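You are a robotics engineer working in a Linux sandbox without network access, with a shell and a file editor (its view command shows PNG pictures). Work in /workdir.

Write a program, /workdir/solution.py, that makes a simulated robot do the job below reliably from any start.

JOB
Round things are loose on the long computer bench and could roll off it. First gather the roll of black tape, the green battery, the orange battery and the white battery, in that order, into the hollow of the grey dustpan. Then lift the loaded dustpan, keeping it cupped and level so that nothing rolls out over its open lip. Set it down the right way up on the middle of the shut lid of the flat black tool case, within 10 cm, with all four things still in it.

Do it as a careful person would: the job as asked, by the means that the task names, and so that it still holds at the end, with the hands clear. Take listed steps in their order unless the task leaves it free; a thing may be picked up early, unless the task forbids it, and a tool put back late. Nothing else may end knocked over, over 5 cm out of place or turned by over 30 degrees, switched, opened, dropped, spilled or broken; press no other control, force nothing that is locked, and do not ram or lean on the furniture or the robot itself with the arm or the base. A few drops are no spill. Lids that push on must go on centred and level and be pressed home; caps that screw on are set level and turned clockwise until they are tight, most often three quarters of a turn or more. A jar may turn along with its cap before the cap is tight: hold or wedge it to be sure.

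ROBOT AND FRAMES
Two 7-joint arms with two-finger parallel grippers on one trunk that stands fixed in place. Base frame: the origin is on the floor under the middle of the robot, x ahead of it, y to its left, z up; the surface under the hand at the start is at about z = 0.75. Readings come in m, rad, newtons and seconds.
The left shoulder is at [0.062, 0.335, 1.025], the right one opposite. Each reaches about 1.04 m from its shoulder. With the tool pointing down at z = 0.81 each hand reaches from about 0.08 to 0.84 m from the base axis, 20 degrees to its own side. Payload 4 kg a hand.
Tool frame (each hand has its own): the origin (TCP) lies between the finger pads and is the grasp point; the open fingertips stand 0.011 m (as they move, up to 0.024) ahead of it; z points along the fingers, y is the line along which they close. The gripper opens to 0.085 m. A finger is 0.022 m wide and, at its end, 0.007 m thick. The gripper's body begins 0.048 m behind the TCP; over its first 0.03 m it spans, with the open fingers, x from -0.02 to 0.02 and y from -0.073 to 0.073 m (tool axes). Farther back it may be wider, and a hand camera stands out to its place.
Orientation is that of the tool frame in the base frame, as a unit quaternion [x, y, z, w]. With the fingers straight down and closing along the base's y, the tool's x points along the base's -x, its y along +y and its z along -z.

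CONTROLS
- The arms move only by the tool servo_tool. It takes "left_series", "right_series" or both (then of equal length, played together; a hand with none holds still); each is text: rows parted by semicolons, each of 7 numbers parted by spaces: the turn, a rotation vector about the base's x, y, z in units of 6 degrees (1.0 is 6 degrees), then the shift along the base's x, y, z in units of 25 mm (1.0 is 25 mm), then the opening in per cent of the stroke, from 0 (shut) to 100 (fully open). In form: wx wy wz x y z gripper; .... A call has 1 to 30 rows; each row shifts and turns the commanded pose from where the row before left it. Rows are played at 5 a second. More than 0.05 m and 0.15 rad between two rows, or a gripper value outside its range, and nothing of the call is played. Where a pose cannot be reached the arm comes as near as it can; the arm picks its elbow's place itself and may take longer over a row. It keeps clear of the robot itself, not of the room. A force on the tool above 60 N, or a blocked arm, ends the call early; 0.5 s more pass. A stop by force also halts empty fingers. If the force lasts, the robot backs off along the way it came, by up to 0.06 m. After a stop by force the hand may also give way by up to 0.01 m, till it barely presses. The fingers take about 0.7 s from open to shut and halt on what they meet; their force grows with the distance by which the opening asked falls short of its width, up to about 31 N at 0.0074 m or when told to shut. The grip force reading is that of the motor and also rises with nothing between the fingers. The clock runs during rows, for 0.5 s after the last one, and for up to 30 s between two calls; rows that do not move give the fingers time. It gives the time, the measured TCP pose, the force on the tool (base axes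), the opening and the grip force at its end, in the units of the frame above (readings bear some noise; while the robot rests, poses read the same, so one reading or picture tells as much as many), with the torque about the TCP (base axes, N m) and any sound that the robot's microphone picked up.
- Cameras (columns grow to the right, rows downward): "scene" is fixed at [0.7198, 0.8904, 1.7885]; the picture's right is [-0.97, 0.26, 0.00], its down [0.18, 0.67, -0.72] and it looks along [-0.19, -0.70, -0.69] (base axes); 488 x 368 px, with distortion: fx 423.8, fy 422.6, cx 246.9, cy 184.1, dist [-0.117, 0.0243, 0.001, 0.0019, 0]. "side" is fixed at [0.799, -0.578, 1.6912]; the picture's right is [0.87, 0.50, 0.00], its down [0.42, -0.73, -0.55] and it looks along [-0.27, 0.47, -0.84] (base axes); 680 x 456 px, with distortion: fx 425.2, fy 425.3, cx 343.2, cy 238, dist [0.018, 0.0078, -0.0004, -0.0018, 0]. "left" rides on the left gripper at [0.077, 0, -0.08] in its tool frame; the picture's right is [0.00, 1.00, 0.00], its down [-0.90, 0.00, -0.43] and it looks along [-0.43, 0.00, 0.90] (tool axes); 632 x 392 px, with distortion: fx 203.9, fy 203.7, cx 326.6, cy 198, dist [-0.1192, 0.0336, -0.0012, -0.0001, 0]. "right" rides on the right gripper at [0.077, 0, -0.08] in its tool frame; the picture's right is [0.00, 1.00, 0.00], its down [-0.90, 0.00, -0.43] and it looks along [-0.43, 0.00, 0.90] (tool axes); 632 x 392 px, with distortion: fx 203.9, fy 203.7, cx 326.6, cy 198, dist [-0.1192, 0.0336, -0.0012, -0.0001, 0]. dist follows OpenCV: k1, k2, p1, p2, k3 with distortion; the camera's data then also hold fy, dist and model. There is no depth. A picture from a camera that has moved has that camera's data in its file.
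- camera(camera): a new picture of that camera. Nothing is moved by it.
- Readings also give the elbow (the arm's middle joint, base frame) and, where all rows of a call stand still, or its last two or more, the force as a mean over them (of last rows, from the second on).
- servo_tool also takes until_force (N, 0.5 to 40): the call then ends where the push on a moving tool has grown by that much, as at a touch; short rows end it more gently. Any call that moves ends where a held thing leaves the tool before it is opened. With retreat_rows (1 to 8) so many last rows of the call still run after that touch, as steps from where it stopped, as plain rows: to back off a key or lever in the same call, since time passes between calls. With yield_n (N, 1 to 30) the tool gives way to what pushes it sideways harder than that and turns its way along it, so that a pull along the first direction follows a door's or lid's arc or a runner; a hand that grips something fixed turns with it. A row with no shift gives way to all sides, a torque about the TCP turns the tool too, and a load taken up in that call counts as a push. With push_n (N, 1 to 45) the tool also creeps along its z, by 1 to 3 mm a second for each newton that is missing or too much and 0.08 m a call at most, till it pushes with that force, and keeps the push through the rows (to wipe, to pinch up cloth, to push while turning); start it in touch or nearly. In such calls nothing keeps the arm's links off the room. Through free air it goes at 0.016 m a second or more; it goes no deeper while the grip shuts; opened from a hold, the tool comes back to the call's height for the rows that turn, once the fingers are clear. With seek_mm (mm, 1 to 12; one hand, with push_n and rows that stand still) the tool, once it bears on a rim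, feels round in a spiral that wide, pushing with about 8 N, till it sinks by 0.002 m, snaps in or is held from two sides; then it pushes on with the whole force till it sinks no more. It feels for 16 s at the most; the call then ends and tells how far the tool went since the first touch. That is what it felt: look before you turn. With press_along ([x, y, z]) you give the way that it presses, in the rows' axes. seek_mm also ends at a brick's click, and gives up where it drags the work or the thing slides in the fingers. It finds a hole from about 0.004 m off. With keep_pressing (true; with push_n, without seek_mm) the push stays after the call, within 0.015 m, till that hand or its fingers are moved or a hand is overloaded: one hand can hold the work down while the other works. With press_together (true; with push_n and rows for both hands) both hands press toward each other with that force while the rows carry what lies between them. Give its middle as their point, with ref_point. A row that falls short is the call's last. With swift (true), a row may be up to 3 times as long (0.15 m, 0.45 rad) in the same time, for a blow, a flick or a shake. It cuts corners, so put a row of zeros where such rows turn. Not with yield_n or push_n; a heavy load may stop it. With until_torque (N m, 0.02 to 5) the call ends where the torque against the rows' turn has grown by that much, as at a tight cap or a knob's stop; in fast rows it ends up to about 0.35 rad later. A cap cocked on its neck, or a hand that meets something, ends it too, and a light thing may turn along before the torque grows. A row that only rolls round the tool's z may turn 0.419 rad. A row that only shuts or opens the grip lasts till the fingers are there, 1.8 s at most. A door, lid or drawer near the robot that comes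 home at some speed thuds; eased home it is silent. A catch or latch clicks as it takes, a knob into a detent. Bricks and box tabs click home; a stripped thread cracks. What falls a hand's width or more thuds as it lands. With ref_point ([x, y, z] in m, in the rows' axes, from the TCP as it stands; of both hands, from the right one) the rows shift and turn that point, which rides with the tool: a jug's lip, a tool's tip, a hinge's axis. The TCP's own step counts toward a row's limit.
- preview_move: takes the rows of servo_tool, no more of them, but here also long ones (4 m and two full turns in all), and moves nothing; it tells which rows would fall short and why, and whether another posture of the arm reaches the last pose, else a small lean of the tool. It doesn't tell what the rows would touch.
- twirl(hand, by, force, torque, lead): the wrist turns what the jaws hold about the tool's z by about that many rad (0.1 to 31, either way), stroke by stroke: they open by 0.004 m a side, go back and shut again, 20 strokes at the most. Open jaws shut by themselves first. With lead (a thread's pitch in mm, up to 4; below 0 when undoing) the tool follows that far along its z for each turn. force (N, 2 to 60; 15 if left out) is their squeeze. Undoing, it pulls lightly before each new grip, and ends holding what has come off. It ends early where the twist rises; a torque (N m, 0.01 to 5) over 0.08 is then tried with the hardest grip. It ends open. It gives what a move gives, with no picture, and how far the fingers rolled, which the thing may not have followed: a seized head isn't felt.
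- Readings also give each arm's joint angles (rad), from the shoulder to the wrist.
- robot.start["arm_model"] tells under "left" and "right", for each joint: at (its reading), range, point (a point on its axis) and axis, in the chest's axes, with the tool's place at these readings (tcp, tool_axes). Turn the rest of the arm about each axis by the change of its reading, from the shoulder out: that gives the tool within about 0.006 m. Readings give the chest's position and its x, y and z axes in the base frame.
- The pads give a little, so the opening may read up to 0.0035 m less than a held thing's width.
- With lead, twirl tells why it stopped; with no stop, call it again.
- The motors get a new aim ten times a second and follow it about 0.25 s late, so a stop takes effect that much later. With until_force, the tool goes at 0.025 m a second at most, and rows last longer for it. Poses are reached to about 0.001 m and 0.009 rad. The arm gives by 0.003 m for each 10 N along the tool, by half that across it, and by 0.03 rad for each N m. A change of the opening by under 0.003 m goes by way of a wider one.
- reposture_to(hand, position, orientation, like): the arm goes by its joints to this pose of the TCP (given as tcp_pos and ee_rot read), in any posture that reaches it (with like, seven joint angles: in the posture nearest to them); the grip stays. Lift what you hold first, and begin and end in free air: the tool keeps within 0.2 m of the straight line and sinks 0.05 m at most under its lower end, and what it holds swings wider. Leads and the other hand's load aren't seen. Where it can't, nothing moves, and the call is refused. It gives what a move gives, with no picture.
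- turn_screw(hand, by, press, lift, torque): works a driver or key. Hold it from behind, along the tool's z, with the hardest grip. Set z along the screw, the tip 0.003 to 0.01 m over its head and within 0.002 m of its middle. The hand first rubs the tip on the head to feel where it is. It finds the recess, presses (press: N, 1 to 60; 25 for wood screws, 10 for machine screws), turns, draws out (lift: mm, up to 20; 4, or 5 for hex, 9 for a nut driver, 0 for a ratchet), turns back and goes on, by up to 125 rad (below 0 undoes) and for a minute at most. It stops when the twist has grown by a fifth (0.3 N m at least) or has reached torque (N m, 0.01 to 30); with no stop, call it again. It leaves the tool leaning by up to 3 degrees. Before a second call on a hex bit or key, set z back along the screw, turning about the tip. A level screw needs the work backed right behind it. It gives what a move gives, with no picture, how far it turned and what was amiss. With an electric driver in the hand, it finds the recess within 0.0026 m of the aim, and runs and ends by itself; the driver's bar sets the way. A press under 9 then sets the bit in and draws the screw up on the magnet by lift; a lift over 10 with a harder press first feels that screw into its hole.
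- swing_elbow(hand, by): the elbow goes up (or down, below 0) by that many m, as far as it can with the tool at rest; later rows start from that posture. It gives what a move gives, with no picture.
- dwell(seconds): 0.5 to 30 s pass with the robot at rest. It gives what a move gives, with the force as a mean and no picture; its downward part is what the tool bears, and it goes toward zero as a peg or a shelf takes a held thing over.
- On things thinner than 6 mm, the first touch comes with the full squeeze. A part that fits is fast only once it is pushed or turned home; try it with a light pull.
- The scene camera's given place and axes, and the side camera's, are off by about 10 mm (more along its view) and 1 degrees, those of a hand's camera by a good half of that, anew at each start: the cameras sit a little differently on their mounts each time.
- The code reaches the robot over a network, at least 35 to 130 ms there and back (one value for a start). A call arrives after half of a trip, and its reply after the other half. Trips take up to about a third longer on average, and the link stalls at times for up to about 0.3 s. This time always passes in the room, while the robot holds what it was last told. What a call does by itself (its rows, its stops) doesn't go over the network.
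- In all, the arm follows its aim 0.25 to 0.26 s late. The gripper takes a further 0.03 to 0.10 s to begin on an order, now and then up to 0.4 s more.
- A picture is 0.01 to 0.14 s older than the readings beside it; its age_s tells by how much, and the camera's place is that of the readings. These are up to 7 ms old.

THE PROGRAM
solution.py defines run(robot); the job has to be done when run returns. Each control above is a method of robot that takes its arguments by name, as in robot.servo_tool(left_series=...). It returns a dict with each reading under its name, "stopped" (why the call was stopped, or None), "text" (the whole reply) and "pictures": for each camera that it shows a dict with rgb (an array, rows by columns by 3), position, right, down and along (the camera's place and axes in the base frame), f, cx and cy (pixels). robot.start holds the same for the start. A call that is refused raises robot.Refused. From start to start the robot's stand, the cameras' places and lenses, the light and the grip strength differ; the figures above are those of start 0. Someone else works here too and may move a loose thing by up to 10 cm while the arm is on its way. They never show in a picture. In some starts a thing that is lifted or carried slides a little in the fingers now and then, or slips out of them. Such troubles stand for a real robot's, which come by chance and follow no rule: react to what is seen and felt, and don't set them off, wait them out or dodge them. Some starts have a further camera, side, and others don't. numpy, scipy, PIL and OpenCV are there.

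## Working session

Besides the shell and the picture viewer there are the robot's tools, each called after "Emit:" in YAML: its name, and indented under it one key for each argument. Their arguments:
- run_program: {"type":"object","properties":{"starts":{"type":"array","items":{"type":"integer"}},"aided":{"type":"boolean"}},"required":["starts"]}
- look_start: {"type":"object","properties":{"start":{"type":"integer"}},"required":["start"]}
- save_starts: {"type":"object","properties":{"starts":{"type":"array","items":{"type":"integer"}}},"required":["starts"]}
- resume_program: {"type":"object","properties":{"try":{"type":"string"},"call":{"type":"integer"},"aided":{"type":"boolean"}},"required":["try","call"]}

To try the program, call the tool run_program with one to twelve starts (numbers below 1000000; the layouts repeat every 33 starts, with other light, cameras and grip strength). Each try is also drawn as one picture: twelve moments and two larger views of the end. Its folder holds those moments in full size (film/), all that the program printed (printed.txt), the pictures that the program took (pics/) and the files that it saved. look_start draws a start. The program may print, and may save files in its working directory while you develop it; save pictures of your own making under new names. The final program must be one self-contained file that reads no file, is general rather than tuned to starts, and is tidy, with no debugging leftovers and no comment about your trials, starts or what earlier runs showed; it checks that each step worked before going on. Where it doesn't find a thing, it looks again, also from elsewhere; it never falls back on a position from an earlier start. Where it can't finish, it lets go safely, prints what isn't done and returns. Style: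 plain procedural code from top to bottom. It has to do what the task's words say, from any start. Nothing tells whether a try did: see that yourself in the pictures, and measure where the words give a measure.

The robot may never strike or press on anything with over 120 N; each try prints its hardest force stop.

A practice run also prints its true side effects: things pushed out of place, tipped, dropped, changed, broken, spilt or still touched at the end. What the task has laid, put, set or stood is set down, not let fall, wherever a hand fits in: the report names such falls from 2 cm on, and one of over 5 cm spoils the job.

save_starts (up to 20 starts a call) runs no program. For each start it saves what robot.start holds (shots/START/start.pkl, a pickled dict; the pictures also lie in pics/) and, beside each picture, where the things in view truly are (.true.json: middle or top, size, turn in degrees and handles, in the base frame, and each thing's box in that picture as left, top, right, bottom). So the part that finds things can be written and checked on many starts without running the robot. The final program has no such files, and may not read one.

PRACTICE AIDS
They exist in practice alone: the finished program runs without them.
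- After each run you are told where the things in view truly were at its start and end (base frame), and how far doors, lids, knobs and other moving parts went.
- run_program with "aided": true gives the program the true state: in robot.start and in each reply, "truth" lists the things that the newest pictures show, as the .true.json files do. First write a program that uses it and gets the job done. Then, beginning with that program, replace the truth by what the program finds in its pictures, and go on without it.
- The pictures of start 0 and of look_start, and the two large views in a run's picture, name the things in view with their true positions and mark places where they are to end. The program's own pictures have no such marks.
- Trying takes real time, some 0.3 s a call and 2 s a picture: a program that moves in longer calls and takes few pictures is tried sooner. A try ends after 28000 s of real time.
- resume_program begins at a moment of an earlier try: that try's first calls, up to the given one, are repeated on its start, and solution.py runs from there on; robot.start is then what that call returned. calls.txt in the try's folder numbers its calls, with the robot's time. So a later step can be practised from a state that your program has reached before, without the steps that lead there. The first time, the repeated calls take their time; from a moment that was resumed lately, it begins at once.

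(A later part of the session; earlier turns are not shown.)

```bash
cd /workdir && python3 dev/sum.py runs/014_* ; tail -n 80 runs/014_start44/log.txt | cut -c1-260
```

```text
014_start35 {'overvi': 13, 'pick_u': 10, 'grip_p': 6, 'track_': 19, 'put_in': 4, 'find_c': 1, 'case_s': 1, 'inspec': 1} real 923
   min pan:overvi=0.71 tape:overvi=0.96 black=0.91 green=0.67 orang=0.62 white=0.65 tape:pick_u=1.0 pan:grip_p=0.17 track=0.71 pan:put_in=0.71 case:find_c=0.49 case:case_s=0.3 pan:inspec=0.8 tape:inspec=0.95
   holds [('19', [-0.1, -0.2, -0.4])]
   ! 89 r survey [ 0.378 0.029 0.771 -17.497 0. 0. ] False e [-0.3 -0.7 3. -0.6 -0. 0.1] F [1.1, 0.7, 1.5] M [0.02, 0.0, -0.04] w 0.056 STOP stopped in row 8 (right hand): the force on the tool changed by as much as was asked; the comm
   ! !!! MOVED black tape [  0.378   0.029 -13.947]
   ! 14 green e-1. -4.
   ! 108 r survey [ 0.442 -0.077 0.774 93.058 0. 0. ] False e [ 0.3 -0.4 1.3 0. 0. 0.2] F [-0.4, -0.8, 0.4] M [-0.01, -0.01, 0.02] w 0.0142 STOP stopped in row 8 (right hand): the force on the tool changed by as much as was asked; the 
   ! !!! MOVED green battery [  0.442  -0.077 272.987]
   ! 15 orang e-1. -4.
   ! 125 r survey [ 0.602 -0.048 0.774 114.135 0. 0. ] False e [-0.7 -0.5 1.9 0.4 0.1 0.1] F [0.5, -0.1, 0.4] M [0.02, -0.01, 0.01] w 0.0135 STOP stopped in row 8 (right hand): the force on the tool changed by as much as was asked; the
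   ! !!! MOVED orange battery [  0.602  -0.048 294.434]
   ! 18 pan:grip_p None
   ! !!! MOVED pan [  0.449  -0.281 -10.864] True
   ! !!! PLAN {('put_in_pan', 'fetch', 15): 1, ('put_in_pan', 'fetch', 1): 1, ('put_in_pan', 'fetch', 13): 1}
   ! 23 black missed 0.12
   ! 24 black missed -0.00
   ! 24 orang e-4. -2.
   ! 25 white e-1. -4.
   ! !!! DROP ('put_in_pan', 'fetch', 1) row 2 of 4 [ 0.379  0.025  0.774  0.    -0.229  0.229]
   ! 27 black missed 0.10
   ! 28 black missed -0.00
   ! 28 orang e-4. -2.
   ! 29 green e-0. -4.
   ! 29 white e-1. -4.
   ! 33 green e 0. -4.
   ! 35 green e-1. -4.
   ! 36 orang e 1. -4.
   ! !!! DROP ('put_in_pan', 'fetch', 13) row 2 of 7 [  0.6    -0.048   0.825 113.827  -0.063   0.096]
   ! 38 orang e 0. -4.
   ! 38 white e-1. -6.
   ! !!! DROP ('put_in_pan', 'fetch', 15) row 2 of 4 [  0.601  -0.069   0.776 107.979  -0.067   0.093]
   ! 40 orang e 1. -4.
   ! 43 white e 1. -4.
   ! 45 green e-1. -4.
   ! 45 white e-2. -4.
014_start41 {'overvi': 8, 'pick_u': 7, 'grip_p': 6, 'track_': 19, 'put_in': 3, 'find_c': 1, 'case_s': 1, 'inspec': 1} real 688
   min pan:overvi=0.75 tape:overvi=0.97 black=0.82 green=0.7 orang=0.72 white=0.77 tape:pick_u=1.0 pan:grip_p=0.18 track=0.7 pan:put_in=0.64 case:find_c=0.49 case:case_s=0.36 pan:inspec=0.79 tape:inspec=0.81
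   holds [('19', [-0.1, 0.2, -0.0])]
   ! 82 r pick_up [0.428 0.05 0.773 0. 0. 0. ] False e [ 0.3 0.3 6.6 -0. -0.2 -0.1] F [-1.1, 0.0, 0.2] M [-0.05, 0.04, 0.02] w 0.0852 STOP stopped in row 8 (right hand): the force on the tool changed by as much as was asked; the comman
   ! !!! MOVED black tape [ 0.428  0.05  -4.05 ]
   ! 111 r survey [ 0.465 0.04 0.774 32.982 0. 0. ] False e [0.4 0.9 1.4 0.1 0.2 0.3] F [1.5, 0.7, -0.3] M [0.01, -0.02, -0.02] w 0.0139 STOP stopped in row 8 (right hand): the force on the tool changed by as much as was asked; the com
   ! !!! MOVED orange battery [  0.465   0.04  212.641]
   ! 18 pan:grip_p None
   ! !!! MOVED pan [ 0.435 -0.28   0.051] True
   ! !!! PLAN {('put_in_pan', 'fetch', 17): 1, ('put_in_pan', 'fetch', 16): 1, ('put_in_pan', 'fetch', 23): 1}
   ! !!! DROP ('put_in_pan', 'fetch', 16) row 4 of 6 [ 0.587 -0.111  0.824 -0.    -0.115  0.   ]
   ! !!! DROP ('put_in_pan', 'fetch', 17) row 1 of 4 [  0.535  -0.114   0.776 119.999  -0.157   0.042]
014_start42 {'overvi': 13, 'pick_u': 7, 'grip_p': 9, 'track_': 28, 'put_in': 3, 'find_c': 1, 'case_s': 1, 'inspec': 1} real 906
   min pan:overvi=0.67 tape:overvi=0.88 black=0.75 green=0.57 orang=0.74 white=0.75 tape:pick_u=1.0 pan:grip_p=0.2 track=0.6 pan:put_in=0.8 case:find_c=0.55 case:case_s=0.35 pan:inspec=0.85 tape:inspec=0.95
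   holds [('17', [0.0, 0.4, -0.5])]
   ! 102 r survey [ 0.462 0.04 0.771 24.885 0. 0. ] False e [-0.9 1. 2. 0.2 0. 0.2] F [0.6, 0.7, 0.7] M [-0.01, -0.03, 0.01] w 0.056 STOP stopped in row 8 (right hand): the force on the tool changed by as much as was asked; the command
   ! !!! MOVED black tape [ 0.462  0.04  30.184]
   ! 16 pan:grip_p None
   ! !!! MOVED pan [ 0.425 -0.47  11.635] True
   ! !!! PLAN {('put_in_pan', 'fetch', 11): 1, ('put_in_pan', 'fetch', 13): 1, ('put_in_pan', 'fetch', 7): 1}
   ! !!! DROP ('put_in_pan', 'fetch', 7) row 6 of 11 [ 0.405 -0.167  0.825 77.981  0.305  0.195]
   ! !!! DROP ('put_in_pan', 'fetch', 11) row 5 of 16 [ 0.538 -0.272  0.825 11.706  0.114 -0.012]
   ! 28 green missed 0.30
   ! 28 white e-4.  0.
   ! 29 orang e-1.  4.
   ! 29 white e-4.  1.
   ! !!! DROP ('put_in_pan', 'fetch', 13) row 8 of 13 [ 0.537 -0.273  0.824 72.021 -0.227 -0.118]
   ! 31 green missed 0.35
   ! 32 white e-4.  1.
   ! 35 green missed 0.33
   ! 39 green missed 0.31
   ! 43 pan:grip_p None
   ! 54 white e-5.  0.
014_start43 {'overvi': 8, 'pick_u': 7, 'grip_p': 6, 'track_': 21, 'put_in': 3, 'find_c': 1, 'case_s': 1, 'inspec': 1} real 755
   min pan:overvi=0.65 tape:overvi=0.93 black=0.68 green=0.52 orang=0.73 white=0.73 tape:pick_u=1.0 pan:grip_p=0.16 track=0.64 pan:put_in=0.46 case:find_c=0.41 case:case_s=0.33 pan:inspec=0.74 tape:inspec=0.75
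   holds [('19', [0.0, 0.4, -0.5]), ('49', [-0.2, 0.6, 2.3])]
   ! !!! MOVED black tape [0.431 0.098 1.05 ]
   ! 111 r survey [ 0.468 0.012 0.774 92.349 0. 0. ] False e [ 0.5 1.9 1.8 0.2 0.1 -0.2] F [-0.5, 0.2, 0.7] M [0.02, 0.01, 0.04] w 0.0136 STOP stopped in row 8 (right hand): the force on the tool changed by as much as was asked; the co
   ! !!! MOVED orange battery [  0.468   0.012 272.328]
   ! 18 pan:grip_p None
   ! !!! MOVED pan [  0.414  -0.331 -16.867] True
   ! !!! PLAN {('put_in_pan', 'fetch', 3): 1, ('put_in_pan', 'fetch', 22): 1, ('put_in_pan', 'fetch', 4): 1}
   ! !!! DROP ('put_in_pan', 'fetch', 3) row 6 of 12 [  0.608  -0.213   0.821 -17.136  -0.192  -0.261]
   ! 25 green e 0. -5.
   ! !!! DROP ('put_in_pan', 'fetch', 4) row 7 of 16 [ 0.406 -0.071  0.825 77.982 -0.072 -0.089]
   ! 27 green e 1. -5.
   ! !!! DROP ('put_in_pan', 'fetch', 22) row 5 of 10 [  0.484  -0.314   0.825 -17.022  -0.034   0.227]
   ! 35 green e 1. -4.
   ! 59 black e-5. -0.
014_start44 {'overvi': 35, 'pick_u': 35, 'grip_p': 3, 'track_': 1, 'put_in': 2} real 1413
   min pan:overvi=0.45 tape:overvi=0.9 black=0.82 green=0.7 orang=0.72 white=0.53 pan:grip_p=0.2 track=0.91 tape:pick_u=1.0 pan:put_in=0.71
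   holds [('17', [0.0, 0.0, 0.3])]
   ! 89 r survey [ 0.459 -0.078 0.774 88.84 0. 0. ] False e [-0.3 0.4 1.8 -0.3 0.4 -0.1] F [-0.8, 0.1, 0.4] M [-0.01, -0.01, -0.01] w 0.0135 STOP stopped in row 9 (right hand): the force on the tool changed by as much as was asked; the
   ! !!! MOVED green battery [  0.459  -0.078 268.858]
   ! 16 pan:grip_p None
   ! 110 r carry_pan [ 0.388 -0.296 0.819 -12.233 8.302 0. ] False e [ -1.6 -21.9 0.6 6. 0.2 -0.1] F [2.1, -0.8, -2.4] M [0.0, 0.19, 0.15] w 0.0218 STOP stopped in row 3 (right hand): the force on the tool changed by as much as was ask
   ! 112 r let_go [ 0.387 -0.318 0.774 -6.198 8.504 -0.114] False e [ 0.5 0.5 31.4 0.3 0.6 0. ] F [3.0, -0.2, -0.3] M [0.1, 0.23, 0.03] w 0.0218 STOP stopped in row 5 (right hand): the force on the tool changed by as much as was asked;
   ! !!! MOVED pan [  0.403  -0.299 -12.233] False
   ! !!! PLAN {('put_in_pan', 'fetch', 15): 1, ('put_in_pan', 'fetch', 11): 1, ('put_in_pan', 'fetch', 17): 1}
   ! !!! DROP ('put_in_pan', 'fetch', 11) row 5 of 10 [ 0.462 -0.401  0.824 -4.586 -0.339 -0.128]
   ! !!! DROP ('put_in_pan', 'fetch', 15) row 4 of 6 [ 0.572 -0.163  0.825 -4.243  0.221  0.238]
   ! !!! DROP ('put_in_pan', 'fetch', 17) row 2 of 8 [ 0.572 -0.163  0.826 -4.013  0.131 -0.454]
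   ! 29 orang e-6. -0.
   ! 29 white e-5. -0.
   ! 297 r let_go [ 0.57 -0.195 0.774 -4.357 -0.004 0.115] False e [ 0. 0.1 5.1 0.5 -0.2 -0.6] F [0.3, -1.2, 0.4] M [0.09, 0.1, 0.11] w 0.0165 STOP stopped in row 10 (right hand): the force on the tool changed by as much as was asked; 
   ! 331 r let_go [ 0.482 -0.273 0.774 -1.834 -0.34 -0.235] False e [-1.6 1.2 20.5 -0.5 0.2 -0.2] F [2.7, -0.8, -1.3] M [0.19, -0.16, 0.39] w 0.0173 STOP stopped in row 8 (right hand): the force on the tool changed by as much as was as
   ! 32 pan:overvi None
   ! 32 black missed 0.49
   ! 32 green e-13. -22.
   ! 32 orang e -4. -17.
   ! 33 pan:overvi propped 0.57
   ! 33 pan:overvi e[-7.9, -7.6, 0.6]
   ! 33 black e-8. -0.
   ! 33 green e-8. -4.
   ! 33 orang e-1. -6.
   ! 33 white missed 0.47
   ! 34 orang e-16.   0.
   ! 35 orang e-14.  -1.
   ! 367 r pick_up [ 0.459 -0.512 0.776 6. 0. 0. ] False e [ 1. -1.4 19.4 -0.2 0.1 -0. ] F [-0.4, -0.2, 1.9] M [0.05, 0.04, 0.02] w 0.043 STOP stopped in row 6 (right hand): the force on the tool changed by as much as was asked; the co
   ! 36 pan:overvi None
   ! 36 black missed 0.19
   ! 36 green e-13. -22.
   ! 36 orang e -6. -18.
   ! 37 pan:overvi propped 0.57
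   ! 37 pan:overvi e[-7.3, -6.4, 0.5]
   ! 37 black e-7.  0.
   ! 37 green e-8. -4.
   ! 37 orang e-1. -4.
   ! 37 white e-137. -291.
   ! 38 orang e-14.  -1.
   ! 39 orang e-14.  -1.
   ! 403 r pick_up [ 0.459 -0.512 0.776 6. 0. 0. ] False e [-0. 0. 19.5 -0.2 -0.1 0.2] F [-0.3, -0.4, 0.1] M [0.01, 0.05, 0.03] w 0.0423 STOP stopped in row 6 (right hand): the force on the tool changed by as much as was asked; the com
   ! 40 pan:overvi None
   ! 40 black missed 0.27
   ! 40 green e-14. -22.
   ! 40 orang e -4. -17.
   ! 41 pan:overvi propped 0.57
   ! 41 pan:overvi e[-7.0, -7.3, 0.6]
   ! 41 black e-7.  1.
   ! 41 green e-9. -4.
   ! 41 orang e-1. -4.
   ! 41 white e-137. -291.
   ! 42 orang e-14.   2.
   ! 43 orang e-14.   1.
   ! 439 r pick_up [ 0.459 -0.51 0.776 6. 0. 0. ] False e [-0.7 0.2 19.9 -0.2 0. 0.2] F [-0.8, -0.2, 1.3] M [0.04, 0.03, 0.02] w 0.0423 STOP stopped in row 6 (right hand): the force on the tool changed by as much as was asked; the comm
   ! 44 pan:overvi None
   ! 44 black missed 0.17
   ! 44 green e-14. -22.
   ! 44 orang e -4. -17.
   ! 45 pan:overvi propped 0.55
   ! 45 pan:overvi e[-7.6, -6.7, 0.5]
   ! 45 black e-8.  0.
   ! 45 green e-9. -4.
   ! 45 orang e-1. -4.
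   ! 45 white e-137. -291.
   ! 46 orang e-14.   0.
   ! 47 orang e-14.  -2.
   ! 477 r pick_up [ 0.459 -0.513 0.776 6. 0. 0. ] False e [ 0.2 -0.6 19.7 0.1 -0.1 -0.3] F [0.0, -0.4, 1.7] M [0.03, 0.03, 0.0] w 0.0423 STOP stopped in row 6 (right hand): the force on the tool changed by as much as was asked; the co
   ! 48 pan:overvi None
   ! 48 black missed 0.20
   ! 48 green e-14. -22.
   ! 48 orang e -6. -17.
   ! 49 pan:overvi propped 0.57
   ! 49 pan:overvi e[-7.3, -8.1, 0.7]
   ! 49 black e-7. -0.
   ! 49 green e-9. -4.
   ! 49 orang e-1. -6.
   ! 49 white e-137. -291.
   ! 50 orang e-14.   0.
   ! 51 orang e-14.   1.
   ! 516 r pick_up [ 0.459 -0.51 0.776 0. 0. 0. ] False e [-1.4 -1.2 19.4 -0.1 0.1 0. ] F [0.0, 0.6, 1.0] M [0.02, 0.0, 0.0] w 0.0423 STOP stopped in row 6 (right hand): the force on the tool changed by as much as was asked; the comman
   ! 52 pan:overvi None
   ! 52 black missed 0.13
   ! 52 green e-12. -21.
   ! 52 orang e -4. -17.
   ! 53 pan:overvi propped 0.56
   ! 53 pan:overvi e[-7.3, -7.2, 0.6]
   ! 53 black e-7.  0.
   ! 53 green e-9. -4.
   ! 53 orang e-1. -6.
   ! 53 white e-137. -291.
   ! 54 orang e-16.   0.
   ! 55 orang e-14.  -1.
   ! 551 r pick_up [ 0.459 -0.512 0.776 0. 0. 0. ] False e [-2.2 -0.6 19.5 -0. 0.1 0.1] F [-0.6, -0.4, 1.4] M [0.03, 0.05, 0.02] w 0.0423 STOP stopped in row 6 (right hand): the force on the tool changed by as much as was asked; the co
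   ! 56 pan:overvi None
   ! 56 black missed 0.32
   ! 56 green e-14. -22.
   ! 56 orang e -6. -17.
   ! 57 pan:overvi propped 0.56
   ! 57 pan:overvi e[-7.3, -6.4, 0.4]
   ! 57 black e-7. -0.
   ! 57 green e-9. -4.
   ! 57 orang e-1. -6.
   ! 57 white e-137. -290.
   ! 58 orang e-16.   0.
   ! 59 orang e-14.  -1.
   ! 587 r pick_up [ 0.459 -0.512 0.776 6. 0. 0. ] False e [ 0.2 -1.2 19.8 -0.2 0.2 -0.1] F [-1.2, -0.5, 1.2] M [0.05, 0.02, -0.01] w 0.0423 STOP stopped in row 6 (right hand): the force on the tool changed by as much as was asked; the
   ! 60 pan:overvi None
   ! 60 black missed 0.11
   ! 60 green e-15. -24.
   ! 60 orang e -6. -18.
   ! 61 pan:overvi propped 0.58
   ! 61 pan:overvi e[-7.0, -7.0, 0.5]
   ! 61 black e-6.  0.
   ! 61 green e-8. -4.
   ! 61 orang e 0. -6.
   ! 61 white e-137. -291.
   ! 62 orang e-14.   0.
   ! 63 orang e-14.   1.
   ! 622 r pick_up [ 0.459 -0.51 0.776 6. 0. 0. ] False e [ 0.9 -1.3 19.5 0.2 -0.3 -0.1] F [-0.3, 0.2, 0.7] M [0.0, 0.03, 0.04] w 0.0423 STOP stopped in row 6 (right hand): the force on the tool changed by as much as was asked; the com
   ! 64 pan:overvi None
   ! 64 black missed 0.33
   ! 64 green e-14. -22.
   ! 64 orang e -4. -17.
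   ! 65 pan:overvi propped 0.56
   ! 65 pan:overvi e[-7.3, -7.8, 0.7]
   ! 65 black e-7. -0.
   ! 65 green e-9. -4.
   ! 65 orang e-1. -6.
   ! 65 white e-137. -291.
   ! 66 orang e-14.   0.
   ! 67 orang e-14.  -1.
   ! 658 r pick_up [ 0.459 -0.512 0.776 0. 0. 0. ] False e [-1.1 -1.6 19.4 0. -0.2 0.2] F [-0.7, -0.6, 1.9] M [0.06, -0.01, 0.0] w 0.0423 STOP stopped in row 6 (right hand): the force on the tool changed by as much as was asked; the co
   ! 68 pan:overvi None
   ! 68 black missed 0.14
   ! 68 green e-14. -22.
   ! 68 orang e -4. -17.
   ! 69 pan:overvi propped 0.55
   ! 69 pan:overvi e[-7.0, -5.8, 0.5]
   ! 69 black e-7.  0.
   ! 69 green e-9. -4.
   ! 69 orang e-1. -4.
   ! 69 white e-137. -290.
   ! 70 orang e-16.   0.
   ! 71 orang e-14.   1.
   ! 694 r pick_up [ 0.459 -0.51 0.776 0. 0. 0. ] False e [-2.1 -0.8 19.6 0.2 -0.1 0. ] F [-0.2, -0.3, 2.8] M [0.0, 0.04, 0.02] w 0.0423 STOP stopped in row 6 (right hand): the force on the tool changed by as much as was asked; the com
   ! 72 pan:overvi None
   ! 72 black missed 0.21
   ! 72 green e-14. -22.
   ! 72 orang e -4. -17.
   ! 73 pan:overvi propped 0.56
   ! 73 pan:overvi e[-7.4, -5.5, 0.4]
   ! 73 black e-7. -0.
   ! 73 green e-9. -4.
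   ! 73 orang e-1. -6.
   ! 73 white e-137. -291.
   ! 74 orang e-14.   0.
   ! 75 orang e-14.   1.
   ! 731 r pick_up [ 0.459 -0.51 0.776 0. 0. 0. ] False e [ 1. 1.5 19.1 0.2 -0. 0. ] F [0.1, -1.0, 1.1] M [0.01, 0.06, 0.0] w 0.0423 STOP stopped in row 6 (right hand): the force on the tool changed by as much as was asked; the command
   ! 76 pan:overvi None
   ! 76 black missed 0.31
   ! 76 green e-14. -22.
   ! 76 orang e -4. -17.
   ! 77 pan:overvi propped 0.55
   ! 77 pan:overvi e[-7.3, -6.1, 0.5]
   ! 77 black e-7.  1.
   ! 77 green e-9. -4.
   ! 77 orang e-1. -4.
   ! 77 white e-137. -290.
   ! 78 orang e-14.   0.
   ! 79 orang e-14.   1.
   ! 768 r pick_up [ 0.459 -0.51 0.776 0. 0. 0. ] False e [-0.6 0.5 19.4 0. -0.1 0.1] F [0.4, -1.1, 2.0] M [0.02, 0.01, 0.02] w 0.0423 STOP stopped in row 6 (right hand): the force on the tool changed by as much as was asked; the comma
   ! 80 pan:overvi None
   ! 80 black missed 0.26
   ! 80 green e-14. -22.
   ! 80 orang e -6. -18.
   ! 81 pan:overvi propped 0.59
   ! 81 pan:overvi e[-8.3, -5.8, 0.0]
   ! 81 black e-7.  0.
   ! 81 green e-9. -4.
   ! 81 orang e-1. -6.
   ! 81 white e-137. -290.
   ! 82 orang e-14.  -1.
   ! 83 orang e-14.  -1.
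   ! 804 r pick_up [ 0.459 -0.512 0.776 0. 0. 0. ] False e [-0.4 1.4 19.5 0. -0. 0. ] F [0.9, -0.4, 1.3] M [0.04, 0.05, 0.04] w 0.0423 STOP stopped in row 6 (right hand): the force on the tool changed by as much as was asked; the comma
   ! 84 pan:overvi None
   ! 84 black missed 0.39
   ! 84 green e-12. -21.
   ! 84 orang e -4. -17.
   ! 85 pan:overvi propped 0.56
   ! 85 pan:overvi e[-7.3, -6.4, 0.5]
   ! 85 black e-7.  1.
   ! 85 green e-9. -4.
   ! 85 orang e-1. -4.
   ! 85 white e-137. -291.
   ! 86 orang e-16.   0.
   ! 87 orang e-14.   1.
   ! 840 r pick_up [ 0.459 -0.51 0.776 0. 0. 0. ] False e [-1.2 -0.7 19.3 0. -0.1 0.1] F [0.2, -1.3, 1.8] M [0.03, 0.01, 0.02] w 0.0423 STOP stopped in row 6 (right hand): the force on the tool changed by as much as was asked; the comm
014_start45 {'overvi': 9, 'pick_u': 9, 'grip_p': 9, 'track_': 26, 'put_in': 3, 'find_c': 1, 'case_s': 1, 'inspec': 1} real 848
   min pan:overvi=0.64 tape:overvi=0.99 black=0.97 green=0.68 orang=0.74 white=0.73 tape:pick_u=0.99 pan:grip_p=0.16 track=0.68 pan:put_in=0.66 case:find_c=0.51 case:case_s=0.34 pan:inspec=0.81 tape:inspec=0.99
   holds [('19', [0.0, 0.7, -0.2]), ('67', [-0.1, 0.4, 2.3])]
   ! 89 r survey [ 0.501 0.026 0.771 13.327 0. 0. ] False e [-0.8 -0.2 2.8 0.3 0.1 -0.1] F [1.1, 0.2, 1.0] M [0.04, 0.01, -0.03] w 0.0562 STOP stopped in row 8 (right hand): the force on the tool changed by as much as was asked; the co
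   ! !!! MOVED black tape [ 0.501  0.026 15.171]
   ! 14 orang e-1. -4.
   ! !!! MOVED orange battery [  0.596  -0.004 206.636]
   ! 15 white e-1. -4.
   ! 126 r survey [ 0.595 -0.184 0.774 111.234 0. 0. ] False e [ 0.1 -0.1 2.3 -0. -0.2 -0.5] F [-0.4, 0.6, 0.0] M [0.0, 0.03, 0.0] w 0.0136 STOP stopped in row 8 (right hand): the force on the tool changed by as much as was asked; the 
   ! !!! MOVED white battery [  0.595  -0.184 291.136]
   ! 18 pan:grip_p None
   ! !!! MOVED pan [ 0.429 -0.448 15.243] True
   ! !!! PLAN {('put_in_pan', 'fetch', 1): 1, ('put_in_pan', 'fetch', 7): 1, ('put_in_pan', 'fetch', 3): 1}
   ! !!! DROP ('put_in_pan', 'fetch', 1) row 2 of 4 [ 0.499  0.025  0.774 -0.     0.458  0.115]
   ! !!! DROP ('put_in_pan', 'fetch', 3) row 1 of 4 [ 0.529 -0.245  0.823 -0.229 -0.229 -0.115]
   ! !!! DROP ('put_in_pan', 'fetch', 7) row 1 of 5 [ 0.57  -0.428  0.821 15.06   0.015  0.114]
   ! 29 green e-1. -4.
   ! 37 white e-4. -5.
   ! 40 pan:grip_p None
  things black -0.00 | green 0.03 | orang 0.81 [  0.457  -0.511 180.   ] e[-16.   0.] | white 0.06 |
689 r pick_up [ 0.457 -0.511  0.86   0.     0.     0.   ] True e [ 2.7 -0.5  1.8  0.2  0.2 -0.1] F [0.2, -0.5, -0.4] M [0.0, -0.04, 0.02] w 0.0423  
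PIC 71 right pick_up<fetch<do_job<run<run<<modu pan [0.391, -0.402, 0.811] 2.0 tilt 10 [0.75, 0.872]
  things black -0.00 | green 0.02 | orang 0.82 [  0.459  -0.51  180.   ] e[-14.   1.] | white 0.05 |
691 r pick_up [ 0.459 -0.51   0.826  0.     0.     0.   ] True e [-1.   0.3 -0.7 -0.2 -0.6 -0.2] F [-0.4, 0.2, -0.1] M [0.02, 0.03, -0.01] w 0.0423  
694 r pick_up [ 0.459 -0.51   0.776  0.     0.     0.   ] False e [-2.1 -0.8 19.6  0.2 -0.1  0. ] F [-0.2, -0.3, 2.8] M [0.0, 0.04, 0.02] w 0.0423 STOP stopped in row 6 (right hand): the force on the tool changed by as much as was asked; the commanded pose now
695 r let_go [ 0.457 -0.511  0.876  0.229 -0.115  0.   ] True e [ 1.5 -0.5  0.6  0.1  0.2 -0.1] F [0.7, -0.2, 0.0] M [-0.02, 0.0, -0.01] w 0.0423  
698 r overview [ 0.47 -0.2   1.04  0.    8.    0.  ] True e [ 0.5  2.  -0.1 -0.5  0.1  0.1] F [0.2, 0.0, -0.2] M [0.01, -0.02, -0.02] w 0.0423  
PIC 72 right overview<do_job<run<run<<module> pan [0.391, -0.402, 0.811] 2.0 tilt 10 [0.75, 0.872]
  outline pan None 0.47 e  
  things black 0.21 | green 0.77 [  0.404  -0.481 192.   ] e[-14. -22.] | orang 0.77 [  0.469  -0.528 192.   ] e[ -4. -17.] | white 0.91 [  0.481  -0.268 186.   ] e[-2.  1.] |
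712 r overview [ 0.42 -0.42  1.02  0.    8.    0.  ] True e [-0.1 -0.6 -2.7  0.2 -0.1 -0.1] F [-0.1, -0.1, -0.6] M [0.03, -0.02, -0.04] w 0.0423  
PIC 73 right overview<do_job<run<run<<module> pan [0.391, -0.402, 0.811] 2.0 tilt 10 [0.75, 0.872]
  outline pan [ 0.338 -0.409  2.35 ] 0.56 e [-7.4 -5.5  0.4] PROPPED
  outline tape [ 0.407 -0.415  1.75 ] 0.92 e
  things black 0.89 [ 0.407 -0.415  1.75 ] e[-7. -0.] | green 0.82 [  0.409  -0.463 180.   ] e[-9. -4.] | orang 0.81 [  0.472  -0.517 186.   ] e[-1. -6.] | white 0.64 [  0.346  -0.56  192.   ] e[-137. -291.] |
723 r pick_up [ 0.469 -0.528  0.86  12.     0.     0.   ] True e [-1.8 -2.1  2.1 -0.3  0.2  0.1] F [0.5, 0.2, 0.0] M [0.0, -0.01, 0.02] w 0.0423  
PIC 74 right pick_up<fetch<do_job<run<run<<modu pan [0.391, -0.402, 0.811] 2.0 tilt 10 [0.75, 0.872]
  things black -0.00 | green 0.03 | orang 0.81 [  0.459  -0.511 180.   ] e[-14.   0.] | white 0.08 |
726 r pick_up [ 0.459 -0.511  0.86   0.     0.     0.   ] True e [-0.6  0.3 -1.4  0.1 -0.  -0.1] F [0.3, -0.6, 0.0] M [-0.01, 0.0, 0.01] w 0.0423  
PIC 75 right pick_up<fetch<do_job<run<run<<modu pan [0.391, -0.402, 0.811] 2.0 tilt 10 [0.75, 0.872]
  things black -0.00 | green 0.04 | orang 0.81 [  0.459  -0.51  180.   ] e[-14.   1.] | white 0.08 |
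728 r pick_up [ 0.459 -0.51   0.826  0.     0.     0.   ] True e [-1.   0.8 -0.6  0.2 -0.1  0. ] F [0.0, 0.5, 0.5] M [-0.02, -0.04, -0.02] w 0.0423  
731 r pick_up [ 0.459 -0.51   0.776  0.     0.     0.   ] False e [ 1.   1.5 19.1  0.2 -0.   0. ] F [0.1, -1.0, 1.1] M [0.01, 0.06, 0.0] w 0.0423 STOP stopped in row 6 (right hand): the force on the tool changed by as much as was asked; the commanded pose now 
732 r let_go [ 0.46  -0.508  0.875  0.229  0.     0.   ] True e [-0.4 -0.6  1.1  0.1  0.2 -0.1] F [-0.4, -0.8, 0.2] M [0.01, 0.03, -0.01] w 0.0423  
735 r overview [ 0.47 -0.2   1.04  0.    8.    0.  ] True e [ 0.6  1.   0.5 -0.2 -0.3  0.1] F [0.8, 0.2, -0.6] M [0.0, -0.04, 0.01] w 0.0423  
PIC 76 right overview<do_job<run<run<<module> pan [0.391, -0.402, 0.811] 2.0 tilt 10 [0.75, 0.872]
  outline pan None 0.45 e  
  things black 0.31 | green 0.73 [  0.404  -0.481 192.   ] e[-14. -22.] | orang 0.76 [  0.469  -0.528 192.   ] e[ -4. -17.] | white 0.87 [  0.481  -0.268 186.   ] e[-2.  1.] |
748 r overview [ 0.42 -0.42  1.02  0.    8.    0.  ] True e [ 2.8  0.2 -1.4 -0.1  0.   0.2] F [0.8, 0.1, 0.4] M [-0.02, 0.01, 0.01] w 0.0423  
PIC 77 right overview<do_job<run<run<<module> pan [0.391, -0.402, 0.811] 2.0 tilt 10 [0.75, 0.872]
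  outline pan [ 0.338 -0.41   2.5  ] 0.55 e [-7.3 -6.1  0.5] PROPPED
  outline tape [ 0.407 -0.414  1.75 ] 0.93 e
  things black 0.90 [ 0.407 -0.414  1.75 ] e[-7.  1.] | green 0.81 [  0.409  -0.463 186.   ] e[-9. -4.] | orang 0.82 [  0.472  -0.515 186.   ] e[-1. -4.] | white 0.62 [  0.346  -0.559 192.   ] e[-137. -290.] |
760 r pick_up [ 0.469 -0.528  0.86  12.     0.     0.   ] True e [-2.5 -1.9 -2.1  0.2 -0.1 -0.1] F [0.1, -0.3, 0.6] M [0.04, 0.0, -0.02] w 0.0423  
PIC 78 right pick_up<fetch<do_job<run<run<<modu pan [0.391, -0.402, 0.811] 2.0 tilt 10 [0.75, 0.872]
  things black -0.00 | green 0.03 | orang 0.81 [  0.459  -0.511 180.   ] e[-14.   0.] | white 0.09 |
763 r pick_up [ 0.459 -0.511  0.86   0.     0.     0.   ] True e [ 0.2  0.2  1.2 -0.1  0.  -0.1] F [-0.3, 0.3, -0.4] M [0.01, -0.01, 0.02] w 0.0423  
PIC 79 right pick_up<fetch<do_job<run<run<<modu pan [0.391, -0.402, 0.811] 2.0 tilt 10 [0.75, 0.872]
  things black -0.00 | green 0.06 | orang 0.82 [  0.459  -0.51  180.   ] e[-14.   1.] | white 0.06 |
765 r pick_up [ 0.459 -0.51   0.826  0.     0.     0.   ] True e [ 1.1 -0.4  0.4 -0.  -0.1  0. ] F [-0.2, 0.1, -0.3] M [-0.02, 0.02, 0.01] w 0.0423  
768 r pick_up [ 0.459 -0.51   0.776  0.     0.     0.   ] False e [-0.6  0.5 19.4  0.  -0.1  0.1] F [0.4, -1.1, 2.0] M [0.02, 0.01, 0.02] w 0.0423 STOP stopped in row 6 (right hand): the force on the tool changed by as much as was asked; the commanded pose now
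769 r let_go [ 0.458 -0.509  0.875  0.    -0.115  0.115] True e [-0.3  0.4  0.3 -0.   0.2 -0.2] F [-0.3, -0.1, 1.0] M [-0.03, 0.01, -0.03] w 0.0423  
772 r overview [ 0.47 -0.2   1.04  0.    8.    0.  ] True e [-1.4  1.1 -3.  -0.2 -0.2  0.1] F [0.2, 0.1, -0.8] M [0.02, 0.0, 0.0] w 0.0423  
PIC 80 right overview<do_job<run<run<<module> pan [0.391, -0.402, 0.811] 2.0 tilt 10 [0.75, 0.872]
  outline pan None 0.45 e  
  things black 0.26 | green 0.78 [  0.404  -0.481 192.   ] e[-14. -22.] | orang 0.75 [  0.467  -0.529 198.   ] e[ -6. -18.] | white 0.90 [  0.481  -0.268 186.   ] e[-2.  1.] |
785 r overview [ 0.42 -0.42  1.02  0.    8.    0.  ] True e [ 2.8 -3.1  1.4  0.1  0.1  0.3] F [0.3, -0.1, 0.2] M [-0.03, 0.0, -0.02] w 0.0423  
PIC 81 right overview<do_job<run<run<<module> pan [0.391, -0.402, 0.811] 2.0 tilt 10 [0.75, 0.872]
  outline pan [ 0.337 -0.409  2.05 ] 0.59 e [-8.3 -5.8  0. ] PROPPED
  outline tape [ 0.407 -0.415  1.9  ] 0.94 e
  things black 0.89 [ 0.407 -0.415  1.9  ] e[-7.  0.] | green 0.81 [  0.409  -0.463 186.   ] e[-9. -4.] | orang 0.81 [  0.472  -0.517 186.   ] e[-1. -6.] | white 0.71 [  0.346  -0.559 192.   ] e[-137. -290.] |
796 r pick_up [ 0.467 -0.529  0.86  18.     0.     0.   ] True e [-3.3  1.1 -0.2  0.1 -0.1  0. ] F [-0.3, 0.3, 0.1] M [-0.01, 0.03, -0.03] w 0.0423  
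PIC 82 right pick_up<fetch<do_job<run<run<<modu pan [0.391, -0.402, 0.811] 2.0 tilt 10 [0.75, 0.872]
  things black -0.00 | green 0.06 | orang 0.82 [  0.459  -0.512 186.   ] e[-14.  -1.] | white 0.06 |
799 r pick_up [ 0.459 -0.512  0.86   6.     0.     0.   ] True e [ 1.4  0.1  0.9 -0.3  0.1 -0.2] F [0.5, -0.6, -0.8] M [0.02, -0.01, 0.0] w 0.0423  
PIC 83 right pick_up<fetch<do_job<run<run<<modu pan [0.391, -0.402, 0.811] 2.0 tilt 10 [0.75, 0.872]
  things black -0.00 | green 0.02 | orang 0.82 [  0.459  -0.512 180.   ] e[-14.  -1.] | white 0.06 |
802 r pick_up [ 0.459 -0.512  0.826  0.     0.     0.   ] True e [ 1.5 -0.2 -2.5  0.5 -0.1 -0.1] F [-0.2, -0.1, 0.0] M [-0.05, 0.0, 0.04] w 0.0423  
804 r pick_up [ 0.459 -0.512  0.776  0.     0.     0.   ] False e [-0.4  1.4 19.5  0.  -0.   0. ] F [0.9, -0.4, 1.3] M [0.04, 0.05, 0.04] w 0.0423 STOP stopped in row 6 (right hand): the force on the tool changed by as much as was asked; the commanded pose now
805 r let_go [ 0.459 -0.51   0.875  0.     0.     0.   ] True e [-0.4  0.6 -1.4  0.1  0.1 -0.1] F [-0.1, 0.2, 0.4] M [-0.04, 0.04, -0.01] w 0.0423  
808 r overview [ 0.47 -0.2   1.04  0.    8.    0.  ] True e [ 0.1 -0.7  0.6 -0.1  0.3  0.1] F [-0.2, -0.7, -0.1] M [-0.02, -0.01, -0.02] w 0.0423  
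PIC 84 right overview<do_job<run<run<<module> pan [0.391, -0.402, 0.811] 2.0 tilt 10 [0.75, 0.872]
  outline pan None 0.47 e  
  things black 0.39 | green 0.74 [  0.406  -0.48  186.   ] e[-12. -21.] | orang 0.77 [  0.469  -0.528 192.   ] e[ -4. -17.] | white 0.87 [  0.481  -0.268 186.   ] e[-2.  1.] |
821 r overview [ 0.42 -0.42  1.02  0.    8.    0.  ] True e [-1.3 -2.  -0.3 -0.  -0.3  0.3] F [-0.4, 1.0, 0.5] M [-0.03, 0.03, -0.01] w 0.0423  
PIC 85 right overview<do_job<run<run<<module> pan [0.391, -0.402, 0.811] 2.0 tilt 10 [0.75, 0.872]
  outline pan [ 0.338 -0.41   2.5  ] 0.56 e [-7.3 -6.4  0.5] PROPPED
  outline tape [ 0.407 -0.414 -3.75 ] 0.92 e
  things black 0.86 [ 0.407 -0.414 -3.75 ] e[-7.  1.] | green 0.82 [  0.409  -0.463 186.   ] e[-9. -4.] | orang 0.84 [  0.472  -0.515 186.   ] e[-1. -4.] | white 0.59 [  0.346  -0.56  192.   ] e[-137. -291.] |
832 r pick_up [ 0.469 -0.528  0.86  12.     0.     0.   ] True e [ 3.5  2.7 -0.4  0.2 -0.  -0.3] F [0.1, 0.0, 0.3] M [-0.04, -0.04, 0.0] w 0.0423  
PIC 86 right pick_up<fetch<do_job<run<run<<modu pan [0.391, -0.402, 0.811] 2.0 tilt 10 [0.75, 0.872]
  things black -0.00 | green 0.05 | orang 0.80 [  0.457  -0.511 180.   ] e[-16.   0.] | white 0.08 |
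835 r pick_up [ 0.457 -0.511  0.86   0.     0.     0.   ] True e [-0.1 -1.5  1.3 -0.1 -0.   0.1] F [0.0, 0.0, -0.1] M [0.01, 0.02, -0.01] w 0.0423  
PIC 87 right pick_up<fetch<do_job<run<run<<modu pan [0.391, -0.402, 0.811] 2.0 tilt 10 [0.75, 0.872]
  things black -0.00 | green 0.02 | orang 0.80 [  0.459  -0.51  180.   ] e[-14.   1.] | white 0.06 |
837 r pick_up [ 0.459 -0.51   0.826  0.     0.     0.   ] True e [-0.9  0.2  0.2 -0.1 -0.1  0.1] F [0.5, -1.2, 0.4] M [-0.02, 0.01, -0.02] w 0.0423  
840 r pick_up [ 0.459 -0.51   0.776  0.     0.     0.   ] False e [-1.2 -0.7 19.3  0.  -0.1  0.1] F [0.2, -1.3, 1.8] M [0.03, 0.01, 0.02] w 0.0423 STOP stopped in row 6 (right hand): the force on the tool changed by as much as was asked; the commanded pose now
841 r let_go [ 0.458 -0.511  0.875  0.    -0.115  0.115] True e [ 0.2  2.1  1.   0.   0.5 -0.3] F [-0.6, -0.6, 0.7] M [0.01, 0.0, 0.01] w 0.0423  
real 1413
```

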